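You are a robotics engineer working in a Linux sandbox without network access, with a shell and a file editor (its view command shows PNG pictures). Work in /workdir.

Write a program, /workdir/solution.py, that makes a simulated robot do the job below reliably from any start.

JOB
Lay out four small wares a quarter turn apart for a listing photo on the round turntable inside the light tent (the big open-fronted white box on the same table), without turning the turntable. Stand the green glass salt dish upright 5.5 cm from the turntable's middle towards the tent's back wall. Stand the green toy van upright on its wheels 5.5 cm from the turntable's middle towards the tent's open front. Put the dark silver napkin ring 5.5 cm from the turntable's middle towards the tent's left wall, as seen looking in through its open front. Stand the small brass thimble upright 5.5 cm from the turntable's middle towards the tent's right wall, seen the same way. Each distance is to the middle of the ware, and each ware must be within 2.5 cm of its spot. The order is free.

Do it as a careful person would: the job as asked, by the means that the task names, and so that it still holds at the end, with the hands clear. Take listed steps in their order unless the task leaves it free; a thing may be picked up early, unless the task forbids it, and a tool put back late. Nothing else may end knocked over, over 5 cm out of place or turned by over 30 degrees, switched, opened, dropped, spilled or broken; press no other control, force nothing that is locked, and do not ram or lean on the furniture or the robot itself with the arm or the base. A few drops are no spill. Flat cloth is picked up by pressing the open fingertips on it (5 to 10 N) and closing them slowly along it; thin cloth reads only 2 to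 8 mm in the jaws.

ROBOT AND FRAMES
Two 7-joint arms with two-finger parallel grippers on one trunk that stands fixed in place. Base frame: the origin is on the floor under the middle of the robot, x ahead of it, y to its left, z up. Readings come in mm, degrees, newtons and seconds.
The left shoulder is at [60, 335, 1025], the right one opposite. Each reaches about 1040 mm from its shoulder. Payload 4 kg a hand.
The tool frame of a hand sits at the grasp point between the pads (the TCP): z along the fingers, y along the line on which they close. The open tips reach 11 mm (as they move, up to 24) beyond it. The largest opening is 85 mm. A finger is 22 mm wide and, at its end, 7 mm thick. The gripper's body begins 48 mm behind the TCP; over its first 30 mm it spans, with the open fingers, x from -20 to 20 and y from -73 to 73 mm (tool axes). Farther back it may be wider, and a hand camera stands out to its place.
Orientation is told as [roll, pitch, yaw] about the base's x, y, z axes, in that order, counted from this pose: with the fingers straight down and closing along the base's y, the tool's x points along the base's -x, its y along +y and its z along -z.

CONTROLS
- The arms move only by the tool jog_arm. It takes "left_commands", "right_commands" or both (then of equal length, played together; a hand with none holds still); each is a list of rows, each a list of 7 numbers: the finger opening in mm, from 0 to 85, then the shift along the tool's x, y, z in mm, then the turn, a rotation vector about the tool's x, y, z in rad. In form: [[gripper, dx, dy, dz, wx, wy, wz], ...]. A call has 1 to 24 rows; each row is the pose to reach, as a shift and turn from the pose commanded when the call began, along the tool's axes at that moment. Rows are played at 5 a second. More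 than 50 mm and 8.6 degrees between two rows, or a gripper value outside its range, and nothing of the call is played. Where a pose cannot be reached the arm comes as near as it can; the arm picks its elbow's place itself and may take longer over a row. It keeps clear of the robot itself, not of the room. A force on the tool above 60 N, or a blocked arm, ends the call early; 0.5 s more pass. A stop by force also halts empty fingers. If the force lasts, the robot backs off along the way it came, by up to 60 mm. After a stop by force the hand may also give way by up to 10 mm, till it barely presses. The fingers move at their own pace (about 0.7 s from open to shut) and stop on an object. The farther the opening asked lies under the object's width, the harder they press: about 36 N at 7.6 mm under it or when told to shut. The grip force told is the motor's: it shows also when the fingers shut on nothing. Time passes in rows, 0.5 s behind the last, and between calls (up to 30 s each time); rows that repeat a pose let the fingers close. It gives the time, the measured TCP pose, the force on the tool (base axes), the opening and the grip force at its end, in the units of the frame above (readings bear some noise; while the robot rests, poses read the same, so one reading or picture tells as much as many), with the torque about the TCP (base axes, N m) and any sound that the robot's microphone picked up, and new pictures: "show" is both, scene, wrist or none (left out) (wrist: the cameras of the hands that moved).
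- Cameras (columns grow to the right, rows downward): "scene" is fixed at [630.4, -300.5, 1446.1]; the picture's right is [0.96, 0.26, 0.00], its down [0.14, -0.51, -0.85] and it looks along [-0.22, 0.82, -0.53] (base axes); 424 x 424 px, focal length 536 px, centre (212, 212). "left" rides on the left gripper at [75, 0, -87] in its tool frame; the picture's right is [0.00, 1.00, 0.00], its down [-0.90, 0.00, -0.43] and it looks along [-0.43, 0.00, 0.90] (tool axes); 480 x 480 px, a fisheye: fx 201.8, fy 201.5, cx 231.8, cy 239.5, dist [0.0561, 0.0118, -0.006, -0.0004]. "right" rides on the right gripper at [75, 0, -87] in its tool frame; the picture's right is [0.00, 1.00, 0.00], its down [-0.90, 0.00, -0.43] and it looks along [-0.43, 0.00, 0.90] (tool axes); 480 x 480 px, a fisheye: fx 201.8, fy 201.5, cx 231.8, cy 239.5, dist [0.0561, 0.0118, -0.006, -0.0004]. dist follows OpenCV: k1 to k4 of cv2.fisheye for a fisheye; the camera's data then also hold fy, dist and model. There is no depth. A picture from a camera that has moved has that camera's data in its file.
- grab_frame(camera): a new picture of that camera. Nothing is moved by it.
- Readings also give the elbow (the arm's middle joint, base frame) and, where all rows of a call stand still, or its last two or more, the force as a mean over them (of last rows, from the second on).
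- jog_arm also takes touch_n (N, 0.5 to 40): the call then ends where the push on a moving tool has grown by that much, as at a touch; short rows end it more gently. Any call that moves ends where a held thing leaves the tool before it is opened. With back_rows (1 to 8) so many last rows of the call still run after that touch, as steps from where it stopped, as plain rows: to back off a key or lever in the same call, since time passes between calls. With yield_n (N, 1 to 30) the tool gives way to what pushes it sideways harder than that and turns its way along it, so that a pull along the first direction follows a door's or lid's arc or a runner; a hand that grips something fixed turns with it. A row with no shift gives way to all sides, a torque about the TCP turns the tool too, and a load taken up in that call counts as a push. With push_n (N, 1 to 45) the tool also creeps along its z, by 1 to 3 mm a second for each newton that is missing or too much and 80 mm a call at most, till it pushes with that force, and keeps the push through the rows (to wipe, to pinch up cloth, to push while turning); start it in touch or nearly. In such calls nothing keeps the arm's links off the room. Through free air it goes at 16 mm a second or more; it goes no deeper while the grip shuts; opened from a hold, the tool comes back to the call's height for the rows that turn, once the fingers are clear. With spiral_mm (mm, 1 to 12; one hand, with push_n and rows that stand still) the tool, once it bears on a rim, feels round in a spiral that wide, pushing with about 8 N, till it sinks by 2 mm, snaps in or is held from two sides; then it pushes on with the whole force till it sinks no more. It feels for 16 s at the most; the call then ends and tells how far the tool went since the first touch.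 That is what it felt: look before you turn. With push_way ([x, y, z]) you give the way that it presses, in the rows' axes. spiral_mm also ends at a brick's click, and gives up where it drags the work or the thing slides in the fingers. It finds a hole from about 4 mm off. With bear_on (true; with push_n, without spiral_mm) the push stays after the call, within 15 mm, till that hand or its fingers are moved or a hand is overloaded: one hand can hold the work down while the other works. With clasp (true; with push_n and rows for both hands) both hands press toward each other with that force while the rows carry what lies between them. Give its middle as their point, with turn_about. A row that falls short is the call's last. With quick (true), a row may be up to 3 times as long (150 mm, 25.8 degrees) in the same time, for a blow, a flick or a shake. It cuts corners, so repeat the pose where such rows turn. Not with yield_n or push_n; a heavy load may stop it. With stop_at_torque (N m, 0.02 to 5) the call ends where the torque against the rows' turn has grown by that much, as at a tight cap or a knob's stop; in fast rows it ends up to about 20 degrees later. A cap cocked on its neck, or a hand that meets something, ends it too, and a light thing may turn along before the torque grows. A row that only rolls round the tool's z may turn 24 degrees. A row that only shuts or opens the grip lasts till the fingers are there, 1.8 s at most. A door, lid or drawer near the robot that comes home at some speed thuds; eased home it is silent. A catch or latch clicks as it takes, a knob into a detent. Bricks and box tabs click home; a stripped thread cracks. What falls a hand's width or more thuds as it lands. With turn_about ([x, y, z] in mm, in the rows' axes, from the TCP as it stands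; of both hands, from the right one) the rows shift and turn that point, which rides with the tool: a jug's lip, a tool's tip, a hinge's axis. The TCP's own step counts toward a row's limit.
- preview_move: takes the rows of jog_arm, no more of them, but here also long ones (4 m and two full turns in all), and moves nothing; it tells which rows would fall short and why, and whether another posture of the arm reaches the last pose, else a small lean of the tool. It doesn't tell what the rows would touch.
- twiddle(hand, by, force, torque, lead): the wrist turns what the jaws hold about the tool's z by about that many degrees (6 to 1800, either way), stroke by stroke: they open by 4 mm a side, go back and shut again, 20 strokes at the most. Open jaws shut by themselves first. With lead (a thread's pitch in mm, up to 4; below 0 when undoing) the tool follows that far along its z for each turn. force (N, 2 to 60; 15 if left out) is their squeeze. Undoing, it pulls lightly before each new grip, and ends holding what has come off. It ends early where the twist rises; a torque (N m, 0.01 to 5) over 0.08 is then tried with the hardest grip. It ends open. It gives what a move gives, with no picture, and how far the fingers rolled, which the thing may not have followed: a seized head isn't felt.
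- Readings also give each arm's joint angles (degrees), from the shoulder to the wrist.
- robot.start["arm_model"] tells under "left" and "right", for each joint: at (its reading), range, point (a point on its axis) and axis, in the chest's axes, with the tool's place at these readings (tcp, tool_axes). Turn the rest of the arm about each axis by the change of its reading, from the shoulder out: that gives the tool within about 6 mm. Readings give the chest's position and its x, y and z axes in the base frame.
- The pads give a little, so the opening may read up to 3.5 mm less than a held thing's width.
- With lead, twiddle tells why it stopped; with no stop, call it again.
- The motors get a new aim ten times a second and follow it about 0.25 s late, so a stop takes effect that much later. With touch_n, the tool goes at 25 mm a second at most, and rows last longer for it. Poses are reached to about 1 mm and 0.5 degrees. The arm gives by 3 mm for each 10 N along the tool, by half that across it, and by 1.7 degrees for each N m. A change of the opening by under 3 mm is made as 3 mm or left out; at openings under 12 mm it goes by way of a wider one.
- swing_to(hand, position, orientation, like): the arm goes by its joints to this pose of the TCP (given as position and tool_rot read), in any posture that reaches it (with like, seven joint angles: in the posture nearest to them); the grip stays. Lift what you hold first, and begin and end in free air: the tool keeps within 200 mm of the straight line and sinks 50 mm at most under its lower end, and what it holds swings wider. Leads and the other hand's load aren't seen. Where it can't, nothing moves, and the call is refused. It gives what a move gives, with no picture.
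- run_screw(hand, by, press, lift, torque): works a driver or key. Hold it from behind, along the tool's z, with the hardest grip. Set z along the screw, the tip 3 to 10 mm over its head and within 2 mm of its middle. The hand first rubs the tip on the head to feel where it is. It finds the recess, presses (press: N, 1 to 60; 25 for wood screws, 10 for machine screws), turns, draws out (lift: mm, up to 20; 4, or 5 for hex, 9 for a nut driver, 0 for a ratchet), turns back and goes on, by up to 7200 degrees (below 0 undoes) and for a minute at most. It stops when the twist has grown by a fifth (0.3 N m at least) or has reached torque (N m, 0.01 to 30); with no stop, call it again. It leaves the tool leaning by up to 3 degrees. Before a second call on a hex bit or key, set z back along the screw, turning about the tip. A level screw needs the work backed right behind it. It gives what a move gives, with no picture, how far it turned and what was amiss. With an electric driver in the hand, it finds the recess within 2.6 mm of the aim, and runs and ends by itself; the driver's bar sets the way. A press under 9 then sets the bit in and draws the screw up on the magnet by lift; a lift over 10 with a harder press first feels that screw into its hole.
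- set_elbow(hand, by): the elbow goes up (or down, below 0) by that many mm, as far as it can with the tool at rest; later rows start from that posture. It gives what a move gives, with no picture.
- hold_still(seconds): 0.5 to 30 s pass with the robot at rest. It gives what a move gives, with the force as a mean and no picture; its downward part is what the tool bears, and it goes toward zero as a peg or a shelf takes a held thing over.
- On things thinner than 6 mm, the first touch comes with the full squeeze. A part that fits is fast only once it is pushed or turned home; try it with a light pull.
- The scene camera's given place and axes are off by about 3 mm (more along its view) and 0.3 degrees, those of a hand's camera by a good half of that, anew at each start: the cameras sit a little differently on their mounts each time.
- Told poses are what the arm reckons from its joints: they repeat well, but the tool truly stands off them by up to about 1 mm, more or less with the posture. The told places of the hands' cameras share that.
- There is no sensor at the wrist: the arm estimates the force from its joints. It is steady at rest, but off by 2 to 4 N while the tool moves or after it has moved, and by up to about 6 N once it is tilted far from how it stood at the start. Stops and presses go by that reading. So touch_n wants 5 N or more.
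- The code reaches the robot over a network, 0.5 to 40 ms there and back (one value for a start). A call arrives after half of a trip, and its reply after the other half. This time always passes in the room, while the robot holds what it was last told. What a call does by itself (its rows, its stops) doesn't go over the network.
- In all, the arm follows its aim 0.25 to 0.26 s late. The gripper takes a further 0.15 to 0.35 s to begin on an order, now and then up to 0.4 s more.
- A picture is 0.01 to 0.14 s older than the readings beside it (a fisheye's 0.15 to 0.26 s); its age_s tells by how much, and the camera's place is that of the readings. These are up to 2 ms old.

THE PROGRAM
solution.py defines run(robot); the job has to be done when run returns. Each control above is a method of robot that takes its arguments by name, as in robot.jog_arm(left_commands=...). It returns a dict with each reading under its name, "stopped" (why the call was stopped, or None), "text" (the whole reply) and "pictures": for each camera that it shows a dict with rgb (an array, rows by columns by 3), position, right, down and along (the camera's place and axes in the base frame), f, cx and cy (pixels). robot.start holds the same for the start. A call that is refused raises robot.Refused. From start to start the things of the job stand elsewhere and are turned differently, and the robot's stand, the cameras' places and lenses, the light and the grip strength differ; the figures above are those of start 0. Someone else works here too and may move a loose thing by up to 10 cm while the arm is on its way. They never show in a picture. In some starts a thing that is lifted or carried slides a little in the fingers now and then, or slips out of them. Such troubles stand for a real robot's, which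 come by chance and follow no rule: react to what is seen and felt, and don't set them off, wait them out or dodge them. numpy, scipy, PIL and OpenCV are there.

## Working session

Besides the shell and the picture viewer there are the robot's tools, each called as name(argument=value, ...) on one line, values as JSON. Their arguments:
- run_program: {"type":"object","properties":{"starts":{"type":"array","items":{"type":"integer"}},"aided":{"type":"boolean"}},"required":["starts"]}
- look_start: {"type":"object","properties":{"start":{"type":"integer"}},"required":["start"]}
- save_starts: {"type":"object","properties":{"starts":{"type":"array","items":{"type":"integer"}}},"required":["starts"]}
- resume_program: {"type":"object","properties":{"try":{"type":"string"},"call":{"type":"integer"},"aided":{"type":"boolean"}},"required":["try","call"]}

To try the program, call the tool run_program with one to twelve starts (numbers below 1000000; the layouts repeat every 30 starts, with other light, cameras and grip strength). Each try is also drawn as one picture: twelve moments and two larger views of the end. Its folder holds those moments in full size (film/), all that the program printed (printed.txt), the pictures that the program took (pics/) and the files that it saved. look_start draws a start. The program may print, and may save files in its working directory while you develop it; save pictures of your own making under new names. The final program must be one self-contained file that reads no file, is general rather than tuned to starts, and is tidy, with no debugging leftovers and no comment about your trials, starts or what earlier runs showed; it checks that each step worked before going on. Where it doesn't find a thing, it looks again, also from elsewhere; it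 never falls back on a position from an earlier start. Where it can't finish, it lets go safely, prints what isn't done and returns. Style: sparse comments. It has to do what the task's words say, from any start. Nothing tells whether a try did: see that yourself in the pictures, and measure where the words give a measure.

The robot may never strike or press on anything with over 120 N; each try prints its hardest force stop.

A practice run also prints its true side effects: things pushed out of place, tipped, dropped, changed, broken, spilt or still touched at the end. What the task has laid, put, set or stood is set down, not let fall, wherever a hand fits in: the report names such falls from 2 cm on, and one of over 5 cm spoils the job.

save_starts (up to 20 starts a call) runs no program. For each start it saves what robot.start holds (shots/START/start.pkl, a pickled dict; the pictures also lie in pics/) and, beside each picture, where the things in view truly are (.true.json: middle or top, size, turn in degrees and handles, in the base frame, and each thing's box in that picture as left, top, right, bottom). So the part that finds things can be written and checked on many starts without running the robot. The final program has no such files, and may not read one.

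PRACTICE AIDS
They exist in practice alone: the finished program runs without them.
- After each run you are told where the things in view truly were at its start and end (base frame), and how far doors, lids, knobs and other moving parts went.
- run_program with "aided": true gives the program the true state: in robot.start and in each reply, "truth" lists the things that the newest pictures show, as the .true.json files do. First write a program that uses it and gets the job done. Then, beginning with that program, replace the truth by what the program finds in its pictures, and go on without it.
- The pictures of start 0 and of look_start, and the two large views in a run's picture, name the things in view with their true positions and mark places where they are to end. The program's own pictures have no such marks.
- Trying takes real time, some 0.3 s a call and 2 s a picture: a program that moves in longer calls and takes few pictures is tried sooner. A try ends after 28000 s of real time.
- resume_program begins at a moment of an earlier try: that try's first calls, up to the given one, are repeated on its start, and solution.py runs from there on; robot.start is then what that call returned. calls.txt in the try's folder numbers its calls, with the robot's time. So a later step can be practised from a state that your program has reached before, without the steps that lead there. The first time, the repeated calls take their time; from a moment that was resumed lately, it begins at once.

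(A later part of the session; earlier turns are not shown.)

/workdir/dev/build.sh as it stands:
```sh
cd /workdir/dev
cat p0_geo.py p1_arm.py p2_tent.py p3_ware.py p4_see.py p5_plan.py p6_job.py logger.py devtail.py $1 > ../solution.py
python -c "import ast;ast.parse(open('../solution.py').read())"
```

```bash
cd /workdir/dev; cat p2_tent.py p3_ware.py
```

```text
class View:
    """A picture with its camera's place in a frame; `opening` hides the camera's own hand."""

    def __init__(self, picture, frame, opening=None):
        self.lens = picture
        self.rgb = np.asarray(picture["rgb"], np.float32)
        self.eye = frame.point(picture["position"])
        self.axes = frame.vector([picture["right"], picture["down"], picture["along"]])
        self.focal = np.array([picture["f"], picture.get("fy") or picture["f"]])
        self.middle = np.array([picture["cx"], picture["cy"]])
        self.fisheye = picture.get("model") == "fisheye"
        self.light = np.log(cv2.GaussianBlur(self.rgb.mean(2), (0, 0), 0.7) + 12)
        self.usable = np.ones(self.light.shape, bool)
        if self.fisheye:
            self.usable = ~self.blind(opening)

    def blind(self, opening):
        rows, columns = (np.indices(self.light.shape) - self.middle[::-1, None, None]) / self.focal[0]
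        mask = ((np.hypot(rows, columns) > 1.18) | (rows > 0.58)).astype(np.uint8)
        for part in hand_outline(opening):
            hull = cv2.convexHull(self.pixels((part - HAND_EYE) @ HAND_EYE_AXES.T).astype(np.int32))
            cv2.fillConvexPoly(mask, hull, 1)
        return cv2.dilate(mask, np.ones((5, 5), np.uint8)) > 0

    def bend(self, angle):
        square = angle ** 2
        return angle * (1 + square * np.polyval(np.asarray(self.lens["dist"])[::-1], square))

    def pixels(self, local):
        if not self.fisheye:
            return self.middle + self.focal * local[..., :2] / np.maximum(local[..., 2:], 1.0)
        off_axis = np.hypot(local[..., :1], local[..., 1:2]) + 1e-9
        angle = np.minimum(np.arctan2(off_axis, local[..., 2:]), 1.6)
        return self.middle + self.focal * local[..., :2] * self.bend(angle) / off_axis

    def project(self, points):
        return self.pixels((points - self.eye) @ self.axes.T)

    def rays(self, pixels):
        flat = (pixels - self.middle) / self.focal
        radius = np.linalg.norm(flat, axis=-1, keepdims=True) + 1e-9
        angles = np.linspace(0, 1.5, 300)
        angle = np.interp(radius, self.bend(angles), angles) if self.fisheye else np.arctan(radius)
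        return np.concatenate([flat / radius * np.sin(angle), np.cos(angle)], -1) @ self.axes

    def on_level(self, pixels, height):
        rays = self.rays(np.asarray(pixels, float))
        return self.eye + rays * (height - self.eye[2]) / np.minimum(rays[..., 2:], -1e-3)

    def sample(self, image, pixels):
        """The image at these pixels, and nan where the picture shows nothing of use."""
        at = [pixels[..., 1], pixels[..., 0]]
        seen = ndimage.map_coordinates(self.usable, at, order=0, cval=0)
        return np.where(seen, ndimage.map_coordinates(image, at, order=1), np.nan)


def guess_tent(views):
    """The black sill, between two light strips and with a blue switch at its right end."""
    cell = 6.0
    plane = grid(np.arange(0, 1100, cell), np.arange(-1100, 1100, cell), SILL)
    local = grid(np.arange(-40, 41) * cell, np.arange(-40, 41) * cell, 0)
    maps = []
    for view in views:
        pixels = view.project(plane)
        light = view.sample(view.light, pixels)
        blue = view.sample(np.log((view.rgb[..., 2] + 12) / (view.rgb[..., 0] + 12)), pixels)
        middle = np.log(np.percentile(view.rgb.mean(2)[view.usable], 85) + 12) - 0.85
        maps.append(np.nan_to_num([np.clip((light - middle) / 0.3, -1, 1), np.clip(blue / 0.6 - 0.3, 0, 1)]))
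    light, blue = np.sum(maps, 0).astype(np.float32)
    best = (-np.inf, None)
    for yaw in range(0, 360, 3):
        x, y, _ = np.moveaxis(local @ turn(UP, yaw), -1, 0)

        def mean(image, where):
            return cv2.filter2D(image, -1, (where / where.sum()).astype(np.float32), borderType=cv2.BORDER_CONSTANT)

        along = abs(x) < 200
        sill = mean(light, (abs(x) < 215) & (abs(y) < 22) & (abs(abs(x) - 180) > 18))
        behind, before = mean(light, along & (abs(y - 50) < 16)), mean(light, along & (abs(y + 80) < 16))
        switch = mean(blue, (abs(x - 180) < 12) & (abs(y - 2) < 14))
        score = np.minimum(behind, before) + behind / 2 - 1.5 * sill + 1.5 * switch
        row, column = np.unravel_index(score.argmax(), score.shape)
        if score[row, column] > best[0]:
            best = score[row, column], (*(plane[row, column] + turn(UP, yaw) @ (0, 160, 0))[:2], yaw)
    return np.array(best[1])


def sill_edges(eye):
    """Points on the sill's outline as seen from `eye`, and the way from dark to light at each."""
    across = np.linspace(-200, 200, 41)
    front = TABLE if eye[1] < -190 else SILL
    points = [(x, -131, SILL) for x in across] + [(x, -189.5, front) for x in across]
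    ways = [(0, 1, 0)] * 41 + [(0, -1, 0)] * 41
    for s in (-1, 1):
        points += [(s * 219, y, TABLE if s * eye[0] > 220 else SILL) for y in np.linspace(-184, -146, 10)]
        ways += [(s, 0, 0)] * 10
    return np.array(points, float), np.array(ways, float)


def fit_tent(views, tent):
    """Fits (x, y, yaw) to the sill's edges; also gives the share of the outline that agrees."""
    for reach in (24.0, 10.0, 5.0, 5.0):
        frame = Frame(*tent)
        offsets = np.linspace(-reach, reach, 41)
        slopes, shifts, weights = [], [], []
        for view in views:
            eye = frame.point(view.eye)
            points, ways = sill_edges(eye)
            lines = (points[:, None] + ways[:, None] * offsets[:, None]) @ frame.axes.T + frame.origin
            profile = np.exp(view.sample(view.light, view.project(lines)))
            seen = np.isfinite(profile).all(1)
            profile, points, ways = profile[seen], points[seen], ways[seen]
            rise = profile[:, 4:] - profile[:, :-4]
            clear = profile[:, -8:].mean(1) > 1.35 * profile[:, :8].mean(1)
            slopes.append(np.c_[ways[:, :2], np.cross(points, ways)[:, 2] * np.pi / 180])
            shifts.append(offsets[2:-2][rise.argmax(1)])
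            weights.append(clear * view.focal[0] / np.linalg.norm(points - eye, axis=1) / (1 if view.fisheye else 3))
        slopes, shifts, weights = np.vstack(slopes), np.concatenate(shifts), np.concatenate(weights)
        if (weights > 0).sum() < 20:
            return tent, 0.0
        change = optimize.least_squares(lambda c: np.r_[weights * (slopes @ c - shifts), 0.01 * c], np.zeros(3),
                                        loss="cauchy", f_scale=reach / 12).x
        tent = np.array([*(frame.origin + frame.axes[:, :2] @ change[:2])[:2], tent[2] + change[2]])
    return tent, float(np.mean((weights > 0) & (abs(slopes @ change - shifts) < 3)))


class Ware:
    """A ware's shape about its own middle, how it is gripped, its spot, and where it was last seen."""

    def __init__(self, name, spot, hull, hues, tips, grip, depth, leans, skin=None):
        self.name, self.spot, self.hull, self.hues = name, np.array(spot, float), hull, hues
        self.grip, self.depth, self.leans = grip, depth, leans
        self.is_round = skin is None
        self.skin = hull if skin is None else skin
        self.postures = [np.eye(3)] + [turn(axis, angle) for axis, angle in tips]
        self.half = abs(hull).max(0)
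        self.middle, self.axes = None, np.eye(3)
        self.in_doubt, self.laid = False, False
        self.failed_grips, self.turns_left = [], 14

    def settle(self, pose):
        """Notes the pose that the ware was seen in, or that it wasn't seen."""
        self.middle, self.axes = pose or (None, np.eye(3))
        self.in_doubt = False
        return pose is not None

    def corners(self):
        return self.hull @ self.axes.T + self.middle

    def height(self, axes):
        """Of the middle over the surface that the ware lies on."""
        return -(axes[..., 2, :] @ self.hull.T).min(-1)

    def gap(self, points):
        local = (points - self.middle) @ self.axes
        if not self.is_round:
            return outside(abs(local) - self.half)
        return outside(np.stack([np.hypot(local[..., 0], local[..., 1]), abs(local[..., 2])], -1) - self.half[1:])

    def width(self, way):
        return np.ptp(self.corners() @ way)

    def is_done(self):
        return (self.laid and not self.in_doubt and self.middle is not None and is_upright(self.axes)
                and np.linalg.norm(self.middle[:2] - self.spot) < 12)


def is_upright(axes):
    return axes[2, 2] > np.cos(np.radians(8))


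DISH = np.vstack([circle(30, 13), circle(15.5, -14)])


def make_wares():
    """From the back of the turntable to its front, so that the hand never reaches over a placed ware."""
    x, y = (1, 0, 0), (0, 1, 0)
    ring = np.vstack([circle(21, 12.5), circle(21, -12.5)])
    thimble = np.vstack([circle(10.5, -12), circle(8.6, 6), circle(3.5, 11.5)])
    van = box((-46, -23, 0, 23, 46), (-18.5, 18.5), (-17, 17))
    paint = np.vstack([box((-43.5, 44.5), (-15.3, 15.3), (-8, 0)), box((-41, 23), (-15.3, 15.3), (16,))])
    return [
        Ware("green glass salt dish", (0, 55), DISH, (-37, -11), [(y, 68), (y, 180)], 12.5, 15, (30, 35)),
        Ware("silver napkin ring", (-55, 0), ring, None, [(y, 90)], 4, 9, (20, 15, 25, 30)),
        Ware("brass thimble", (55, 0), thimble, (8, 31), [(y, 96), (y, 180)], 3, 8, (20, 15, 25, 30)),
        Ware("toy van", (0, -55), van, (-80, -38), [(x, 90), (x, -90), (x, 180), (y, 90), (y, -90)], 4, 13,
             (15, 20, 10, 5), skin=paint),
    ]
```

```bash
cd /workdir/dev; cat p4_see.py
```

```text
class Patch:
    """A coloured patch in a picture, as its reach in all directions round the ray through its middle."""

    WAYS = circle(1, 0)[:, :2]
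    SPREAD = np.zeros((1, 3))
    ENOUGH, BEYOND_DOUBT = 0.5, 1.0

    def __init__(self, view, ware, mask, hidden):
        edge = np.argwhere(mask & ~ndimage.binary_erosion(mask))
        rays = view.rays(edge[:, ::-1])
        self.ware, self.eye, self.ray = ware, view.eye, unit(rays.mean(0))
        right = unit(np.cross(view.axes[1], self.ray))
        self.axes = np.array([right, np.cross(self.ray, right), self.ray])
        reach = self.reaches(rays)
        self.reach = reach.max(0) + 0.6 / view.focal[0]
        self.whole = ~hidden[tuple(edge[reach.argmax(0)].T)]

    def reaches(self, rays):
        local = rays @ self.axes.T
        return local[..., :2] / np.maximum(local[..., 2:], 0.1) @ self.WAYS.T

    def match(self, middles, axes):
        rays = self.ware.skin @ axes.transpose(0, 2, 1) + (middles - self.eye)[:, None]
        errors = (self.reaches(rays).max(1) - self.reach) * 200
        errors = np.where(self.whole, errors, np.minimum(errors, 0))
        return 1 - np.log1p(errors ** 2 / 2).sum(1) / self.whole.sum() / 2.5


class Blot:
    """A dark place in a picture, where the edges of a grey tube are looked for."""

    SPREAD = grid(np.arange(-20, 21, 2.5), np.arange(-20, 21, 2.5), 0).reshape(-1, 3)
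    ENOUGH, BEYOND_DOUBT = 0.4, 0.52

    def __init__(self, view, ware, point, slopes):
        self.view, self.ware, self.slopes = view, ware, slopes
        self.eye, self.ray = view.eye, unit(point - view.eye)

    def match(self, middles, axes):
        radius, half = self.ware.half[1:]
        eye = np.einsum("ni,nij->nj", self.eye - middles, axes)
        out, end = circle(1, 0, 28), np.sign(eye[:, None, 2:]) * UP * half
        graze = np.arccos(radius / np.maximum(np.hypot(eye[:, :1], eye[:, 1:2]), radius))
        angles = np.arctan2(eye[:, 1:2], eye[:, :1]) + graze * np.repeat((-1, 1), 4)
        flanks = np.dstack([radius * np.cos(angles), radius * np.sin(angles), 0 * angles + np.tile((-9, -3, 3, 9), 2)])
        outline = radius * out + np.where((eye @ out.T > radius)[..., None], -end, end)
        points = np.hstack([outline, flanks, (radius - 4) * out + end])
        inside = np.hstack([0 * outline, 0 * flanks, 0 * out + end])
        along = np.vstack([np.cross(UP, out) * 4.7, np.tile(UP * 6.2, (8, 1)), np.cross(UP, out) * 3.8])
        at, ahead, behind = (self.view.project(p @ axes.transpose(0, 2, 1) + middles[:, None]) @ (1, 1j)
                             for p in (points, points + along / 10, inside))
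        normal = 1j * (ahead - at) * np.sign(((at - behind) * np.conj(1j * (ahead - at))).real)
        slope = cv2.remap(self.slopes, np.float32(at.real), np.float32(at.imag), cv2.INTER_LINEAR) @ (1, 1j)
        rise = slope * np.conj(normal) / (abs(slope) + 0.035)
        agree = np.maximum(rise.real, -0.3 * rise.real) - abs(rise.imag)
        return 1.3 * agree.sum(1) / abs(normal).sum(1)


def colours(view):
    smooth = cv2.GaussianBlur(view.rgb, (0, 0), 0.9)
    white = np.median(smooth[view.usable & (view.light > np.percentile(view.light[view.usable], 70))], 0)
    red, green, blue = np.moveaxis(np.log(smooth * white.mean() / white + 8), 2, 0)
    return np.degrees(np.arctan2(red - green, green - blue)), np.hypot(red - green, green - blue), red - blue


def on_table(points, margin=0):
    return (points[..., :2] > LOW_BOXES[0, 0, :2] + margin).all(-1) & (points[..., :2] < (520, 180)).all(-1)


def patches(view, ware):
    hue, chroma, _ = colours(view)
    known = view.usable
    if ware.hues[0] > 0:  # brass is too like the wooden floor
        ground = view.on_level(np.dstack(np.indices(hue.shape)[::-1]), TABLE)
        known = known & (ground[..., :2] > LOW_BOXES[0, 0, :2] + 5).all(-1)
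    mask = ndimage.binary_opening(known & (chroma > 0.22) & (hue > ware.hues[0]) & (hue < ware.hues[1]))
    labels, _ = ndimage.label(mask)
    areas = np.bincount(labels[mask], minlength=1)
    hidden = ndimage.binary_dilation(~known, iterations=3)
    found = []
    for label in [label for label in np.argsort(-areas)[:4] if areas[label] > 25]:
        part = labels == label
        if not ware.is_round:
            part = np.isin(labels, labels[ndimage.binary_dilation(part, iterations=14) & mask])
        found.append(Patch(view, ware, part, hidden))
    return [patch for patch in found if patch.whole.mean() > 0.62]


def blots(view, ware, on_sill):
    _, chroma, warmth = colours(view)
    image = view.light - cv2.GaussianBlur(warmth, (0, 0), 1.0)
    image = image - 0.7 * cv2.GaussianBlur(image, (0, 0), 2.5)
    slopes = np.dstack([cv2.Sobel(image, -1, 1, 0), cv2.Sobel(image, -1, 0, 1)]) / 8 * view.usable[..., None]
    plane = grid(np.arange(-290, 540, 3.0), np.arange(-460, 200, 3.0), SILL)
    pixels = view.project(plane)
    ground, light = view.on_level(pixels, TABLE), view.sample(view.light, pixels)
    plain = np.isfinite(light) & on_table(ground, 4) & (view.sample(chroma, pixels) < 0.25)
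    for points in (plane, ground):
        plain &= (abs(points[..., 0]) > 224) | (abs(points[..., 1] + 160) > 34)
    light, plain = np.where(plain, light, 0), plain.astype(float)
    around = cv2.GaussianBlur(light, (0, 0), 12) / (cv2.GaussianBlur(plain, (0, 0), 12) + 1e-6)
    dark = cv2.GaussianBlur((around - light) * plain, (0, 0), 4)
    peaks = (dark == ndimage.maximum_filter(dark, 9)) & (dark > 0.03)
    points = list(plane[peaks][np.argsort(-dark[peaks])[:6]])
    points += [np.array([x, -160, SILL + 12]) for x in range(-160, 161, 40) if on_sill]
    return [Blot(view, ware, point, slopes) for point in points]


def off_ray(clue, point):
    return np.linalg.norm(np.cross(point - clue.eye, clue.ray))


def guesses(clue, posture):
    """For each surface that the clue's ray may meet, the pose on it that matches best."""
    ware = clue.ware
    any_turn = ware.is_round and abs(posture[2, 2]) > 0.99
    turns = np.array([turn(UP, angle) @ posture for angle in range(0, 360, 360 if any_turn else 20)])
    for floor in (TABLE, SILL, DECK):
        middle = clue.eye + clue.ray * (floor + ware.height(posture) - clue.eye[2]) / min(clue.ray[2], -0.01)
        if on_table(middle, -15) and floor in level(middle + circle(ware.half.max(), 0, 8)):
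            middles, spins = np.repeat(middle + clue.SPREAD, len(turns), 0), np.tile(turns, (len(clue.SPREAD), 1, 1))
            matches = clue.match(middles, spins)
            yield matches.max(), middles[matches.argmax()], spins[matches.argmax()]
            if not any_turn:
                yield matches.max(), middles[matches.argmax()], turn(UP, 180) @ spins[matches.argmax()]


def climb(clues, middle, axes, turns):
    """Slides a pose on its surface, and turns it about the named axes, till it matches the clues best."""
    ware = clues[0].ware
    floor = middle[2] - ware.height(axes)
    freedoms = np.eye(6)[[0, 1] + [3 + "xyz".index(name) for name in turns]]
    moves = np.array(list(itertools.product((0, -1, 1), repeat=len(freedoms)))) @ freedoms
    for stride in (4, 2, 1, 0.5):
        for _ in range(8):
            middles = middle + moves[:, :3] * stride
            spins = Rotation.from_rotvec(moves[:, 3:] * stride / ware.half.max()).as_matrix() @ axes
            middles[:, 2] = floor + ware.height(spins)
            matches = np.mean([clue.match(middles, spins) for clue in clues], 0)
            best = np.argmax(matches - 1e-3 * abs(moves).sum(1))
            middle, axes = middles[best], spins[best]
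            if best == 0:
                break
    return matches[best], middle, axes


def fits(ware, seen, posture, leaning):
    """(match, middle, axes) of the poses like `posture` that the clues in each of the views suggest."""
    starts = [guess for clues in seen[:2] for clue in clues for guess in guesses(clue, posture)]
    for _, middle, axes in sorted(starts, key=lambda guess: -guess[0])[:6]:
        clues = [min(clues, key=lambda clue: off_ray(clue, middle)) for clues in seen]
        clues = [clue for clue in clues if off_ray(clue, middle) < 45]
        if not clues or leaning and np.ptp(level(middle + circle(ware.half.max() + 8, 0))) == 0:
            continue
        turns = "xyz" if leaning else "" if ware.is_round and abs(posture[2, 2]) > 0.99 else "z"
        match, middle, axes = climb(clues, middle, axes, turns)
        if -7 < furniture_gap(ware.hull @ axes.T + middle).min() < 3:
            yield match - 0.04 * leaning - 0.1 * (len(seen) - len(clues)), middle, axes


def locate(ware, views, any_posture=False, near=None):
    """The ware's middle and axes as these views show them, or None."""
    seen = [patches(view, ware) if ware.hues else blots(view, ware, any_posture or near is not None) for view in views]
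    seen = [[clue for clue in clues if near is None or off_ray(clue, near) < 50] for clues in seen]
    seen = [clues for clues in seen if clues]
    if not seen:
        return None
    found = [(match + 0.02, *pose) for match, *pose in fits(ware, seen, ware.postures[0], False)]
    if any_posture and max([0] + [fit[0] for fit in found]) < seen[0][0].BEYOND_DOUBT:
        found += [fit for posture in ware.postures[1:] for fit in fits(ware, seen, posture, False)]
        if len(seen) > 1:
            slanted = ware.postures + [turn((0, 1, 0), angle) for angle in (30, -30)]
            found += [fit for posture in slanted for fit in fits(ware, seen, posture, True)]
    match, *pose = max(found, key=lambda fit: fit[0], default=(0,))
    note("   locate", ware.name, len(seen), [(round(float(m), 2), p.round().tolist(), round(bearing((a[2, 2], np.hypot(*a[2, :2]))))) for m, p, a in sorted(found, key=lambda f: -f[0])[:6:2]])
    return pose if match > seen[0][0].ENOUGH else None
```

```bash
cd /workdir/dev; cat p5_plan.py
```

```text
Transfer = namedtuple("Transfer", "opening width take put middle axes")


class Planner:
    def __init__(self, arm, things, idle):
        self.arm, self.things = arm, things
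        points, _, tool, _ = idle.links(idle.joints())
        self.other_arm = np.vstack([idle.limbs(idle.joints()), np.linspace(points[5], tool, 6)])

    def others(self, but):
        return [thing for thing in self.things if thing is not but and thing.middle is not None]

    def low_gap(self, spheres, poses, but=None):
        points = placed(spheres, poses)
        gaps = [furniture_gap(points)] + [thing.gap(points) for thing in self.others(but)]
        return (np.min(gaps, 0) - spheres[:, 3]).min(1)

    def tall_gap(self, points, radii):
        other_arm = np.linalg.norm(points[..., None, :] - self.other_arm, axis=-1).min(-1) - 90
        return (np.minimum(box_gap(points, WALLS), other_arm) - radii).min()

    def side_gap(self, opening, pose, ware):
        """Room for the hand as it comes down to `pose`, leaving out the ware and what that stands on."""
        spheres = hand_spheres(opening)
        points, radii = placed(spheres, [raised(pose, z) for z in (0, 8, 16, 30, 50, 80)]), spheres[:, 3]
        low, floor = furniture_gap(points) - radii, points[..., 2] - radii - level(points)
        low = np.where((radii < 5) & (low > floor - 0.01) & (floor > 1), np.inf, low)
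        others = [(thing.gap(points) - radii).min() for thing in self.others(ware)]
        return min(low.min(), self.tall_gap(points, radii) - 4, *others)

    def track(self, joints, poses, spheres):
        """The arm's joint angles after the poses, or None if it can't get by."""
        if self.tall_gap(placed(spheres, poses), spheres[:, 3]) < 5:
            return None
        track = self.arm.follow(joints, poses)
        if track is None or self.tall_gap(np.array([self.arm.limbs(joints) for joints in track]), 50) < 10:
            return None
        return track[-1]

    def over_things(self, poses, spheres, held):
        """The poses, raised to clear low things; a load goes just so high that the fingers couldn't drag it if it fell."""
        poses, near = poses.copy(), np.arange(len(poses))
        room = 2 * held.half[2] - 5 if held else 22
        for _ in range(100):
            near = near[self.low_gap(spheres, poses[near], held) < room]
            if not len(near):
                way = np.r_[0, np.cumsum(np.linalg.norm(np.diff(poses[:, :2], axis=0), axis=1) + 3)]
                heights = ndimage.maximum_filter1d(poses[:, 2], 3)
                poses[:, 2] = (heights - 0.8 * abs(way - way[:, None])).max(1)
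                return poses
            poses[near, 2] += 2
        return None

    def ways(self, start, goal, spheres, held=None):
        """Runs of poses from start to goal, in and out of the tent by its front."""
        pace = 20.0 if held else 40.0
        swing = wrap(goal[3] - start[3])
        for change in [swing] + [swing - 360 * np.sign(swing)] * int(abs(swing) > 40):
            end = np.array([*goal[:3], start[3] + change, goal[4]])
            first, last = (np.array([pose[0], min(pose[1], PORCH), *pose[2:]]) for pose in (start, end))
            hub = [np.array([40, -330, max(start[2], end[2]), *pose[3:]]) for pose in (start, end)]
            vias = [[first, last], [first, np.r_[last[:3], first[3:]], last], [first, np.r_[first[:3], last[3:]], last],
                    [first, *hub, last]]
            if np.linalg.norm(end[:2] - start[:2]) < 130 or min(start[1], end[1]) > PORCH and abs(start[0] - end[0]) < 200:
                vias.insert(0, [])
            for via in vias:
                poses = self.over_things(np.vstack([start, steps(start, via + [end], pace)]), spheres, held)
                if poses is not None:
                    yield steps(start, list(poses), pace + 5)

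    def route(self, joints, start, goal, spheres, held=None):
        """The first way that the arm can follow and its joint angles at the end, or None."""
        for poses in self.ways(start, goal, spheres, held):
            after = self.track(joints, poses, spheres)
            if after is not None:
                return poses, after
        return None

    def reach_cost(self, pose):
        reach = np.linalg.norm(pose[:3] - 310 * tool_axes(*pose[3:])[:, 2] - self.arm.shoulder())
        return np.inf if not 262 < reach < 722 else max(340 - reach, reach - 680, 0) / 4

    def holds(self, ware):
        """(cost, heading, lean when taking, lean when setting down); a tipped ware is turned towards upright."""
        top = ware.axes[:, 2]
        if not ware.is_round:
            headings = [bearing(side) + turned for side in ware.axes.T[1:] if abs(side[2]) < 0.72 for turned in (90, -90)]
        else:
            headings = range(0, 360, 15) if abs(top[2]) > 0.99 else bearing(top) + np.arange(0, 360, 90)
        for heading in headings:
            if is_upright(ware.axes):
                yield from ((2 * rank, heading, lean, lean) for rank, lean in enumerate(ware.leans))
                continue
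            x, y, z = top @ turn(UP, heading + 180)
            swings = [(90, 0)]
            if abs(y) < 0.4 and z > -0.2:
                swings.append((0, bearing((z, -x))))
            elif abs(y) < 0.4 or not ware.is_round:
                swings += [(30, 90), (30, -90)]
            for (cost, swing), lean in itertools.product(swings, range(-45, 56, 5)):
                if -47 < lean + swing < 57:
                    yield cost + abs(lean + swing / 2 - (5 if abs(swing) > 45 else 20)) / 3, heading, lean, lean + swing

    def grips(self, ware):
        """(cost, opening, width, pose to take the ware at, lean to set it down with), the best first."""
        here, options = self.arm.pose(), []
        for cost, heading, lean, put_lean in self.holds(ware):
            axes, depth = tool_axes(heading, lean), ware.depth
            for angle in (lean, put_lean):
                lies = tool_axes(heading, angle) @ axes.T @ ware.axes
                room = ware.height(lies) + ware.grip * lies[2, 2] - 2.5 - 11 * abs(np.sin(np.radians(angle)))
                depth = min(depth, room / np.cos(np.radians(angle)))
            width = ware.width(axes[:, 1])
            point = ware.middle + ware.grip * ware.axes[:, 2] + (depth - finger_reach(width)) * axes[:, 2]
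            take = np.array([*point, heading, lean])
            cost += self.reach_cost(take) + abs(wrap(heading - (90 if lean >= 0 else 270))) / 15
            cost += sum(12 for failed in ware.failed_grips if np.linalg.norm(wrap(failed - take[3:])) < 25)
            if np.linalg.norm(here[:2] - take[:2]) < 40:
                cost += min(4, np.linalg.norm(wrap(here[3:] - take[3:])) / 2)
            if np.isfinite(cost):
                openings = np.minimum(width + np.array((24, 16, 11)), 85)
                gaps = np.array([self.side_gap(opening, take, ware) for opening in openings])
                crowding = np.where(gaps > 1.5, 2 * np.maximum(12 - gaps, 0) + (0, 4, 8), np.inf)
                if np.isfinite(crowding.min()):
                    options.append((cost + crowding.min(), openings[crowding.argmin()], width, take, put_lean))
        return sorted(options, key=lambda option: option[0])

    def clear_spots(self, ware, away):
        """Free places on the table before the tent, the nearest first."""
        spots = grid(np.arange(-120, 201, 40), (-330, -300), TABLE + 15).reshape(-1, 3)
        room = np.min([np.full(len(spots), 95.0)] + [thing.gap(spots) for thing in self.others(ware)], 0)
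        distance = np.linalg.norm(spots[:, :2] - ware.middle[:2], axis=1)
        return spots[np.argsort(abs(distance - away) - 6 * room)[:2], :2]

    def transfers(self, ware, aside, opening, width, take, lean):
        """Ways to set down a ware taken at `take`: on its spot if it is upright, else on the table."""
        spots, headings = [ware.spot], (90, 70, 110)
        if aside or not is_upright(ware.axes):
            spots, headings = self.clear_spots(ware, 150 * aside), (take[3], 90 if lean >= 0 else 270)
            if lean == take[4] and not aside:
                headings = take[3] - bearing(ware.axes[:, 2]) + np.array((-90, -130, -50))
        options = []
        for rank, (spot, heading) in enumerate(itertools.product(spots, headings)):
            spin = tool_axes(heading, lean) @ tool_axes(*take[3:]).T
            axes = spin @ ware.axes
            middle = np.array([*spot, level(spot) + ware.height(axes)])
            put = np.array([*(middle + spin @ (take[:3] - ware.middle)), heading, lean])
            corners = ware.hull @ axes.T + middle
            gap = min([self.side_gap(min(width + 14, 85), put, ware)] + [t.gap(corners).min() for t in self.others(ware)])
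            cost = 4 * rank + 2 * max(8 - gap, 0) + self.reach_cost(put)
            if gap > 1.5 and np.isfinite(cost):
                options.append((cost, Transfer(opening, width, take, put, middle, axes)))
        return [transfer for _, transfer in sorted(options, key=lambda option: option[0])]

    def carry(self, joints, ware, transfer):
        load = (ware.corners() - transfer.take[:3]) @ tool_axes(*transfer.take[3:])
        spheres = np.vstack([hand_spheres(transfer.width), np.c_[load, np.zeros(len(load))]])
        return self.route(joints, transfer.take, transfer.put, spheres, ware)

    def plan(self, ware, aside=False):
        """A transfer that the arm can do from where it is, or None."""
        for _, opening, width, take, lean in self.grips(ware)[:40]:
            transfers, spheres = self.transfers(ware, aside, opening, width, take, lean), hand_spheres(opening)
            there = transfers and self.route(self.arm.joints(), self.arm.pose(), raised(take, HOVER), spheres)
            joints = self.track(there[1], steps(raised(take, HOVER), [take]), spheres) if there else None
            for transfer in transfers[:3] if joints is not None else []:
                carry = self.carry(joints, ware, transfer)
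                if carry and self.track(carry[1], [transfer.put, raised(transfer.put, HOVER)], spheres) is not None:
                    return transfer
        return None
```

```bash
cd /workdir/dev; cat p6_job.py; cat logger.py devtail.py x_tip.py
```

```text
HUB = (50, -400, 1020, 90, 15)
SEARCH_POSES = [(50, -440, 1030, 90, 12), (320, -330, 990, 90, 20), (-130, -370, 990, 90, 15), (0, -120, 1000, 90, 25),
                (100, -370, 960, 90, 10), (-90, -20, 980, 90, 25), (90, -20, 980, 90, 25)]
CHECK_POSES = [(0, -70, 945, 90, 25), (-80, -120, 940, 90, 25), (80, -120, 940, 90, 25)]


class Job:
    def __init__(self, robot):
        self.robot = robot
        self.wares = make_wares()
        self.yellow_dish = Ware("yellow dish", (0, 0), DISH, (-9, 7), [], 0, 0, ())
        self.frame = Frame()
        self.arms = {side: Arm(robot, side, self.frame) for side in ("left", "right")}
        self.arm = self.planner = None
        self.holding = False

    def find_tent(self):
        """From the first pictures, or from higher up if they don't show it."""
        pictures = list(self.robot.start["pictures"].values())
        for _ in range(3):
            views = [View(picture, Frame(), 85) for picture in pictures]
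            tent, agreement = fit_tent(views, guess_tent(views))
            note("tent", tent.round(1), agreement)
            if agreement > 0.2:
                return tent
            for arm in self.arms.values():
                arm.go(arm.pose() + (-40, 0, 50, 0, 0))
            pictures += [self.picture(camera) for camera in ("left", "right", "scene")]
        raise Stuck("the light tent was not found")

    def get_ready(self):
        tent = self.find_tent()
        self.frame.place(*tent)
        self.arm, idle = (self.arms[side] for side in (("left", "right") if tent[1] > 0 else ("right", "left")))
        if idle.pose()[0] > -200:
            idle.go(idle.pose() + (*self.frame.vector((-42, -280 * np.sign(tent[1]), 0)), 0, 0))
        self.planner = Planner(self.arm, self.wares + [self.yellow_dish], idle)
        for pose in SEARCH_POSES[:3]:
            if self.travel(pose):
                picture = self.picture(self.arm.side)
                tent, agreement = fit_tent([View(picture, Frame(), 85)], tent)
                note("tent", tent.round(1), agreement)
                if agreement > 0.6:
                    self.frame.place(*tent)
                    return View(picture, self.frame, 85)
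        raise Stuck("the light tent was not seen clearly")

    def picture(self, camera):
        self.robot.hold_still(seconds=0.5)
        return self.robot.grab_frame(camera=camera)["pictures"][camera]

    def look(self):
        return View(self.picture(self.arm.side), self.frame, min(self.arm.read("gripper_width"), 85))

    def travel(self, goal, opening=85):
        spheres = np.vstack([hand_spheres(opening), hand_spheres(self.arm.opening)])
        way = self.planner.route(self.arm.joints(), self.arm.pose(), np.array(goal, float), spheres)
        if way is None:
            note("  no way to", goal)
            return False
        self.arm.opening = opening
        return self.arm.move(way[0])

    def go_home(self):
        """Out in front of the tent, with the elbow up again."""
        if not self.travel(HUB):
            spheres = hand_spheres(self.arm.opening)
            ways = self.planner.ways(self.arm.pose(), np.array(HUB, float), spheres)
            if not any(self.arm.move(way) for way in ways if self.planner.tall_gap(placed(spheres, way), spheres[:, 3]) > 0):
                raise Stuck("the arm can't get back in front of the tent")
        self.arm.raise_elbow()

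    def survey(self, view):
        for thing in self.planner.things:
            thing.settle(locate(thing, [view]))

    def search(self, ware):
        for pose in SEARCH_POSES:
            if self.travel(pose) and ware.settle(locate(ware, [self.look()], any_posture=True)):
                ware.in_doubt = True
                return
        ware.turns_left -= 6

    def study(self, ware):
        """Looks from three sides to tell how the ware lies."""
        views, foot = [], np.array([*ware.middle[:2], level(ware.middle)])
        attitudes = [(90, 25), (90, 5), (45, 20), (135, 20), (270, 20)]
        offsets = [(-45, 0, 70), (-90, 100, 60), (-90, -100, 60), (-150, 0, 60), (-45, 50, 110), (-45, -50, 110)]
        for (heading, lean), offset in itertools.product(attitudes, offsets):
            pose = np.array([*(foot + turn(UP, heading) @ offset), heading, lean])
            if len(views) < 3 and np.isfinite(self.planner.reach_cost(pose)) and self.travel(pose):
                views.append(self.look())
        if not ware.settle(locate(ware, views, any_posture=True, near=ware.middle)):
            ware.in_doubt = ware.settle(locate(ware, views, any_posture=True))

    def stays_put(self, ware, slack):
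        """Looks at an upright ware again and notes where it is now."""
        middle, axes, view = ware.middle, ware.axes, self.look()
        if not ware.settle(locate(ware, [view], near=middle) or locate(ware, [view])):
            ware.middle, ware.axes, ware.in_doubt = middle, axes, True
            return False
        turned = 0 if ware.is_round else abs(wrap(bearing(axes[:, 0]) - bearing(ware.axes[:, 0]), 180))
        note("  shift", (ware.middle - middle).round(1), round(turned, 1))
        return np.linalg.norm(ware.middle - middle) < slack and turned < 2 * slack

    def approach(self, ware, transfer, aside):
        """Comes down over the ware in stages; gives the transfer as it then stands, or None."""
        if not self.travel(raised(transfer.take, HOVER), transfer.opening):
            ware.failed_grips.append(transfer.take[3:])
            return None
        if not is_upright(ware.axes):
            return transfer
        if not (self.stays_put(ware, 8) and self.arm.go(raised(transfer.take, 30)) and self.stays_put(ware, 3)):
            return None
        newer = self.planner.plan(ware, aside)
        if newer is None or np.linalg.norm(wrap(newer.take[3:] - transfer.take[3:])) > 12:
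            ware.failed_grips.append(transfer.take[3:])
            return None
        return newer

    def holds(self, transfer):
        return -8 < self.arm.read("gripper_width") - transfer.width < 5 and self.arm.read("grip_force") > 5

    def take(self, ware, transfer):
        arm = self.arm
        arm.opening = transfer.opening
        arm.go(raised(transfer.take, 28))
        arm.go(transfer.take, pace=5, touch_n=8)
        if np.linalg.norm(arm.pose()[:3] - transfer.take[:3]) < 3:
            pose = is_upright(ware.axes) and locate(ware, [self.look()])
            note("  at grip", pose and (pose[0] - ware.middle).round(1))
            if not pose or np.linalg.norm(pose[0][:2] - ware.middle[:2]) < 6:
                ware.laid = False
                arm.set_fingers(transfer.width - 12)
                note("  grip", arm.read("gripper_width"), arm.read("grip_force"), arm.joints())
                self.holding = self.holds(transfer)
        if not self.holding:
            note("  NO GRIP", arm.reply["stopped"])
            ware.failed_grips.append(transfer.take[3:])
            self.release(transfer.opening)
        return self.holding

    def lower(self, pose, slack):
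        """Down till the load touches; a touch high up is tried again, as it may be a false one."""
        arm = self.arm
        for _ in range(2):
            if arm.go(pose, pace=2, touch_n=6):
                return
            note("  touch", (arm.pose() - pose).round(1), arm.read("contact_force"), arm.reply["stopped"])
            if arm.pose()[2] < pose[2] + slack:
                return

    def release(self, opening):
        self.arm.set_fingers(opening)
        self.holding = False
        self.arm.go(raised(self.arm.pose(), HOVER), pace=20)

    def let_go(self):
        """Sets down what the hand holds right where it is."""
        pose = self.arm.pose()
        self.lower(raised(pose, TABLE + 15 - pose[2]), np.inf)
        self.release(self.arm.opening + 26)

    def bring(self, ware, transfer, aside):
        note(ware.name, "aside" * aside, ware.middle.round(), transfer.opening, transfer.take.round(), transfer.put.round())
        arm, transfer = self.arm, self.approach(ware, transfer, aside)
        if transfer is None:
            return
        ware.in_doubt = True
        if not self.take(ware, transfer):
            return
        way = self.planner.carry(arm.joints(), ware, transfer)
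        if way is None:
            note("  NO CARRY")
            ware.failed_grips.append(transfer.take[3:])
            self.release(transfer.opening)
            return
        upright = is_upright(ware.axes)
        arrived = arm.move(way[0])
        if arrived and self.holds(transfer):
            self.lower(raised(transfer.put, 0 if upright else -5), 8 if upright else 13)
        if not self.holds(transfer):
            note("  SLIP", arm.pose().round(), arm.read("gripper_width"), arm.reply["stopped"])
            self.after_slip(ware, transfer)
        elif not arrived:
            note("  NOT ARRIVED", arm.reply["text"])
            self.let_go()
            ware.middle = arm.pose()[:3]
        else:
            self.release(transfer.width + 14)
            ware.settle((transfer.middle, transfer.axes))
            ware.laid, ware.in_doubt, ware.failed_grips = True, not upright, []
            if upright:
                self.stays_put(ware, 8)

    def after_slip(self, ware, transfer):
        """Gets clear, lets the ware come to rest, and looks for it and for what it may have hit."""
        below = self.arm.pose()[:3] + 15 * tool_axes(*self.arm.pose()[3:])[:, 2]
        ware.middle, ware.axes = np.array([*below[:2], level(below) + 12]), np.eye(3)
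        self.release(transfer.width + 14)
        self.robot.hold_still(seconds=2)
        ware.settle(locate(ware, [self.look()], any_posture=True) or (ware.middle, ware.axes))
        for thing in self.wares:
            if thing.middle is not None and np.linalg.norm(thing.middle[:2] - below[:2]) < 60:
                thing.in_doubt = True
        ware.in_doubt = True

    def advance(self, pending):
        """One step of the work on the first ware that allows it."""
        for ware in pending:
            if ware.middle is None or ware.in_doubt:
                ware.turns_left -= 0.5
                note("search" if ware.middle is None else "study", ware.name)
                return self.search(ware) if ware.middle is None else self.study(ware)
        for ware in pending:
            transfer = self.planner.plan(ware)
            if transfer is None:
                note("HOME", ware.name)
                self.go_home()
                transfer = self.planner.plan(ware)
            if transfer is not None:
                ware.turns_left -= 1
                return self.bring(ware, transfer, False)
        blocked = pending[0]
        blocked.turns_left -= 4
        for ware in sorted(self.planner.others(self.yellow_dish), key=lambda w: min(
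                np.linalg.norm(w.middle[:2] - point) for point in (blocked.middle[:2], blocked.spot))):
            transfer = self.planner.plan(ware, aside=True)
            if transfer is not None:
                return self.bring(ware, transfer, True)

    def check(self):
        views = [self.look() for pose in CHECK_POSES if self.travel(pose)]
        for ware in self.wares:
            if ware.is_done():
                pose = locate(ware, views, any_posture=True, near=ware.middle)
                ware.in_doubt = not (pose and ware.settle(pose) and ware.is_done())

    def pending(self):
        return [ware for ware in self.wares if not ware.is_done() and ware.turns_left > 0]

    def do(self):
        self.survey(self.get_ready())
        while self.pending():
            self.advance(self.pending())
            if not self.pending():
                self.check()

    def finish(self):
        if self.holding:
            self.let_go()
        if self.planner is not None and not self.travel(HUB):
            self.go_home()


def run(robot):
    job = Job(robot)
    for part in (job.do, job.finish):
        try:
            part()
        except (Stuck, robot.Refused) as trouble:
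            print(f"Stopped: {trouble}")
    left = [ware.name for ware in job.wares if not ware.is_done()]
    print(f"Not done: {', '.join(left)}" if left else "All four wares are on their spots.")

import pickle as _pickle
class Logged:
    def __init__(self, robot):
        self._r = robot; self.start = robot.start; self.Refused = robot.Refused; self.log = [("start", {}, robot.start)]
    def __getattr__(self, name):
        f = getattr(self._r, name)
        def call(**k):
            r = f(**k)
            self.log.append((name, k, r))
            return r
        return call
    def save(self):
        import copy
        out = []
        for n, k, r in self.log:
            r = dict(r)
            if r.get("pictures"):
                r["pictures"] = {c: {**p, "rgb": cv2.imencode(".png", p["rgb"])[1]} for c, p in r["pictures"].items()}
            out.append((n, k, r))
        _pickle.dump(out, open("log.pkl", "wb"))


_run = run
def note(*a):
    print(f"{_L[0].n():3d}" if _L else "", *a, file=open("notes.txt", "a"))
_L = []
Logged.n = lambda self: len(self.log) - 1
def run(robot):
    robot = Logged(robot); _L[:] = [robot]
    try:
        _run(robot)
    finally:
        robot.save()


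_look = Job.look
def truth_note(self, ware, tag):
    for n, k, r in self.robot.log[::-1][:12]:
        for t in r.get("truth") or []:
            p = self.frame.point(t.get("centre", (0, 0, 0)))
            if t["name"] in ware.name and "tilt" in t and not (p[0] > 340 and p[1] > -200):
                est = None if ware.middle is None else (ware.middle.round().tolist(), round(np.degrees(np.arccos(ware.axes[2, 2].clip(-1, 1)))), round(bearing(ware.axes[:, 2])))
                return note("T", tag, ware.name[-6:], "true", p.round().tolist(), t["tilt"], "est", est)
    note("T", tag, ware.name[-6:], "no truth", ware.middle)
_study = Job.study
def study(self, ware):
    _study(self, ware); truth_note(self, ware, "study")
Job.study = study

def tip(self, ware, rng):
    P = self.planner
    for attempt in range(25):
        swing = rng.choice([rng.uniform(15, 60), rng.uniform(70, 98), rng.uniform(85, 98)]) * rng.choice([1, 1, -1])
        lean = 6 - swing / 2 if abs(swing) > 60 else 20 - swing / 2
        heads = range(0, 360, 30) if ware.is_round else [bearing(ware.axes[:, 0]) + h for h in (0, 180)]
        P.holds = lambda w: [(0, h, lean, lean + swing) for h in heads]
        grips = P.grips(ware); del P.holds
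        x, y = rng.uniform(-110, 130), rng.choice([rng.uniform(-310, -230), rng.uniform(-215, -170), rng.uniform(-170, -60)])
        heading = (90 if lean + swing > 0 else 270) + rng.uniform(-70, 70)
        for _, opening, width, take, l2 in grips[:3]:
            put = np.array([x, y, 830, heading, l2]); t = Transfer(opening, width, take, put, None, None)
            sp = hand_spheres(opening)
            there = P.route(self.arm.joints(), self.arm.pose(), raised(take, HOVER), sp)
            j = P.track(there[1], steps(raised(take, HOVER), [take]), sp) if there else None
            c = P.carry(j, ware, t) if j is not None else None
            if not c or P.track(c[1], [raised(c[0][-1], HOVER)], sp) is None:
                continue
            self.travel(raised(take, HOVER), opening)
            if not self.take(ware, t):
                ware.in_doubt = True; return
            c = P.carry(self.arm.joints(), ware, t)
            if c: self.arm.move(c[0])
            note("TIP", ware.name, round(swing), self.arm.pose().round())
            self.after_slip(ware, t); return
    note("TIP none")

def do(self):
    rng = np.random.default_rng(int(self.robot.start["pictures"]["scene"]["rgb"].sum()) + SEED)
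    self.survey(self.get_ready())
    for ware in self.wares:
        for k in range(ROUNDS):
            ware.turns_left = 14
            self.study(ware)
            if ware.middle is None: break
            self.go_home()
            tip(self, ware, rng)
            while ware.turns_left > 0 and (ware.middle is None or ware.in_doubt or not is_upright(ware.axes) or ware.middle[2] > 825 and not ware.is_done()):
                self.advance([ware])
            note("RESULT", ware.name, ware.turns_left)
            if ware.turns_left <= 0: break
        while ware.turns_left > 0 and not ware.is_done():
            self.advance([ware])
    self.check()
Job.do = do
SEED, ROUNDS = 0, 3
```

```bash
cd /workdir/dev; sh build.sh; cat show.sh; ls /workdir /workdir/*/ | head -80; cat t_log.py t_plan.py common.py data.py
```

```text
for d in /workdir/runs/$1*; do echo == $(basename $d); grep -E "^ *[0-9]+ +(T |TIP|RESULT|SLIP|NO |NOT|HOME|search|no way)" $d/notes.txt | sed 's/green glass salt //; s/silver napkin //; s/brass //; s/toy //; s/stopped in row/row/; s/\.0//g; s/, /,/g' | tr -s ' ' | cut -c1-100; done
/workdir:
dev
pics
runs
shots
solution.py
start0

/workdir/dev/:
a.pkl
b.pkl
build.sh
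cal.pkl
common.py
data.py
devtail.py
explore.py
kin.py
logger.py
m.png
m2.png
m2.py
m_left0.png
m_left1.png
m_scene0.png
m_scene1.png
motion.py
ov.py
p0_geo.py
p1_arm.py
p2_tent.py
p3_ware.py
p4_see.py
p5_plan.py
p6_job.py
p6_job_aided.py
show.sh
summ.py
t_a.py
t_b.py
t_cal.py
t_cal2.py
t_cal3.py
t_col.py
t_col2.py
t_crop.py
t_crop2.py
t_ik.py
t_j.py
t_log.py
t_other.py
t_plan.py
t_ring.py
t_ring2.py
t_see.py
t_see2.py
t_tent.py
t_top.py
t_v0.py
vis_tent.py
x_slide.py
x_tip.py

/workdir/pics/:

/workdir/runs/:
003_start1
005_start0
005_start1
005_start10
005_start14
005_start15
005_start17
005_start2
005_start24
005_start29
005_start3
005_start6
005_start7
006_start33
import sys
for f in ['p0_geo','p1_arm']: exec(open(f+'.py').read())
from common import *
class R: pass
run=sys.argv[1]; lo,hi=int(sys.argv[2]),int(sys.argv[3])
L=loadlog(run); tt=load(int(run.split('start')[-1])%30)[1]['photo turntable top']; side='left' if tt['top'][1]>0 else 'right'
F=Frame(*tt['top'][:2],tt['yaw']); r=R(); r.start=L[0][2]; a=Arm(r,side,F); ims=[];labs=[]
for i,(n,k,rep) in list(enumerate(L))[lo:hi+1]:
    o=f'{i} {n}'
    if side+'_position' in rep and n!='hold_still':
        a.reply=rep; a.aim=a.measured()
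        o+=f" n={len(k.get(side+'_commands',[]))} t={rep['t']} {a.pose().round(1).tolist()} w={rep[side+'_gripper_width']} g={rep[side+'_grip_force']} F={F.vector(rep[side+'_contact_force']).round(1).tolist()} {(rep['stopped'] or '')[:70]} {[x for x in rep['text'].splitlines() if 'ound' in x or 'thud' in x]}"
    for p in (rep.get('pictures') or {}).values(): ims.append(p['rgb']); labs.append(i)
    if n=='grab_frame' and len(sys.argv)>4:
        for t in rep.get('truth') or []:
            if sys.argv[4] in t['name'] and 'centre' in t: o+=f" {F.point(t['centre']).round().tolist()} yaw {t['yaw']-tt['yaw']} tilt {t.get('tilt')}"
    if n!='hold_still': print(o)
if ims: montage(ims[:12],4,labels=labs)
from common import *
import time,sys
exec(open('/workdir/solution.py').read())
def setup(i):
    s,T=load(i); tt=T['photo turntable top']; F=Frame(*tt['top'][:2],tt['yaw'])
    class Rb: start=s
    side='left' if tt['top'][1]>0 else 'right'
    arm=Arm(Rb,side,F); idle=Arm(Rb,'left' if side=='right' else 'right',F); W=make_wares()
    if idle.pose()[0]>-200:
        g=idle.pose()+(*F.vector((-42,-280*np.sign(tt['top'][1]),0)),0,0)
        idle.reply=dict(s); idle.reply[idle.side+'_joint angles']=idle.follow(idle.joints(),steps(idle.pose(),[g]))[-1]
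    P=Planner(arm,W,idle)
    for w in W:
        t=T[w.name.replace('green ','')]
        w.middle=F.point(t['centre']); w.middle[2]=800+w.half[2]; w.axes=turn(UP,t['yaw']-tt['yaw'])
    goal=np.array(SEARCH_POSES[0],float)
    r=P.route(arm.joints(),arm.pose(),goal,hand_spheres(85))
    if r is None: print(i,'no overview'); return
    arm.aim=arm.in_base(goal); arm.reply=dict(s); arm.reply[side+'_joint angles']=r[1]
    return arm,W,P
if __name__=='__main__':
  for i in range(30):
    t=time.time(); arm,W,P=setup(i)
    o=f'{i} {arm.side[0]} '+''.join('.' if P.route(arm.joints(),arm.pose(),np.array(g,float),hand_spheres(85)) else 'X' for g in [HUB]+SEARCH_POSES+CHECK_POSES)
    for w in W:
        p=P.plan(w)
        o+=f' {w.name[-4:]} '+('NONE' if p is None else f'{p.opening:.0f}/{p.take[3]:.0f}/{p.take[4]:.0f}/{p.put[3]:.0f}')
        w.middle=np.array([*w.spot,852+w.half[2]])
    print(o,round(time.time()-t,1))
import pickle, json, glob, numpy as np, os
def load(i):
    s=pickle.load(open(f'/workdir/shots/{i}/start.pkl','rb'))
    T={}
    for c in ['scene','left','right']:
        for t in json.load(open(f'/workdir/shots/{i}/pics/000_{c}.true.json'))['things']:
            T.setdefault(t['name'],t).setdefault('in',[]).append(c[0])
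    return s,T
import cv2
def project(cam,P):
    P=np.asarray(P,float)-cam['position']
    x=P@np.asarray(cam['right']); y=P@np.asarray(cam['down']); z=P@np.asarray(cam['along'])
    if cam.get('model')=='fisheye':
        r=np.hypot(x,y)+1e-9; th=np.arctan2(r,z); k=cam['dist']; t2=th*th
        d=th*(1+t2*(k[0]+t2*(k[1]+t2*(k[2]+t2*k[3]))))
        return np.stack([cam['cx']+cam['f']*d*x/r,cam['cy']+cam['fy']*d*y/r],-1)
    return np.stack([cam['cx']+cam['f']*x/z,cam['cy']+cam['f']*y/z],-1)
def tentframe(T):
    tt=T['photo turntable top']; c=np.array(tt['top']); a=np.radians(tt['yaw'])
    R=np.array([[np.cos(a),np.sin(a),0],[-np.sin(a),np.cos(a),0],[0,0,1]])
    c=np.array([c[0],c[1],0])
    return lambda p: np.asarray(p,float)@R+c
def overlay(cam,lines,S=3,col=(255,0,0)):
    im=cv2.resize(cam['rgb'],None,fx=S,fy=S,interpolation=cv2.INTER_CUBIC)
    for L in lines:
        L=np.asarray(L,float)
        pts=np.concatenate([np.linspace(a,b,20) for a,b in zip(L[:-1],L[1:])])
        q=(project(cam,pts)+.5)*S-.5
        cv2.polylines(im,[np.round(q*16).astype(np.int32)],False,col,1,cv2.LINE_AA,4)
    return im
def loadlog(run):
    d=glob.glob(f'/workdir/runs/{run}*')[0]
    L=pickle.load(open(d+'/log.pkl','rb'))
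    for n,k,r in L:
        for p in (r.get('pictures') or {}).values():
            p['rgb']=cv2.imdecode(p['rgb'],1)
    return L
def things(r):
    t=r.get('truth') or []
    if isinstance(t,dict): t=t['things']
    return {x['name']:x for x in t}
def montage(ims,cols,name='/workdir/dev/m.png',labels=None):
    from PIL import Image, ImageDraw
    h=max(i.shape[0] for i in ims); w=max(i.shape[1] for i in ims)
    W=Image.new('RGB',(w*cols,h*((len(ims)+cols-1)//cols)))
    for j,im in enumerate(ims):
        im=Image.fromarray(im)
        if labels: ImageDraw.Draw(im).text((3,3),str(labels[j]),fill='red',font_size=16)
        W.paste(im,(w*(j%cols),h*(j//cols)))
    W.save(name)
def things_of(r,F):
    out={}
    for x in r.get('truth') or []:
        if x['name']=='glass salt dish' and (F.point(x['centre'])[0]>340 and F.point(x['centre'])[1]>-200): continue
        out.setdefault(x['name'],x)
    return out
def frames(run):
    L=loadlog(run); tt=things(L[0][2])['photo turntable top']
    side='left' if tt['top'][1]>0 else 'right'
    return L,(tt['top'][0],tt['top'][1],tt['yaw']),side
from common import *
def samples(pattern, Frame):
    """yield (tag, picture, frame, opening, truth, held) for each wrist picture"""
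    for d in sorted(glob.glob(f'/workdir/runs/{pattern}')):
        L=pickle.load(open(d+'/log.pkl','rb'))
        st=int(d.split('start')[-1]); T0=load(st%30)[1]
        tt=T0['photo turntable top']; side='left' if tt['top'][1]>0 else 'right'
        F=Frame(*tt['top'][:2],tt['yaw']); w=85; g=0
        for i,(n,k,r) in enumerate(L):
            if side+'_gripper_width' in r: w=r[side+'_gripper_width']; g=r[side+'_grip_force']
            p=(r.get('pictures') or {}).get(side)
            if p is None or i==0: continue
            p=dict(p); p['rgb']=cv2.imdecode(p['rgb'],1)
            yield f"{os.path.basename(d).replace('_start','/')}:{i}",p,F,min(w,85),r,g>5
```

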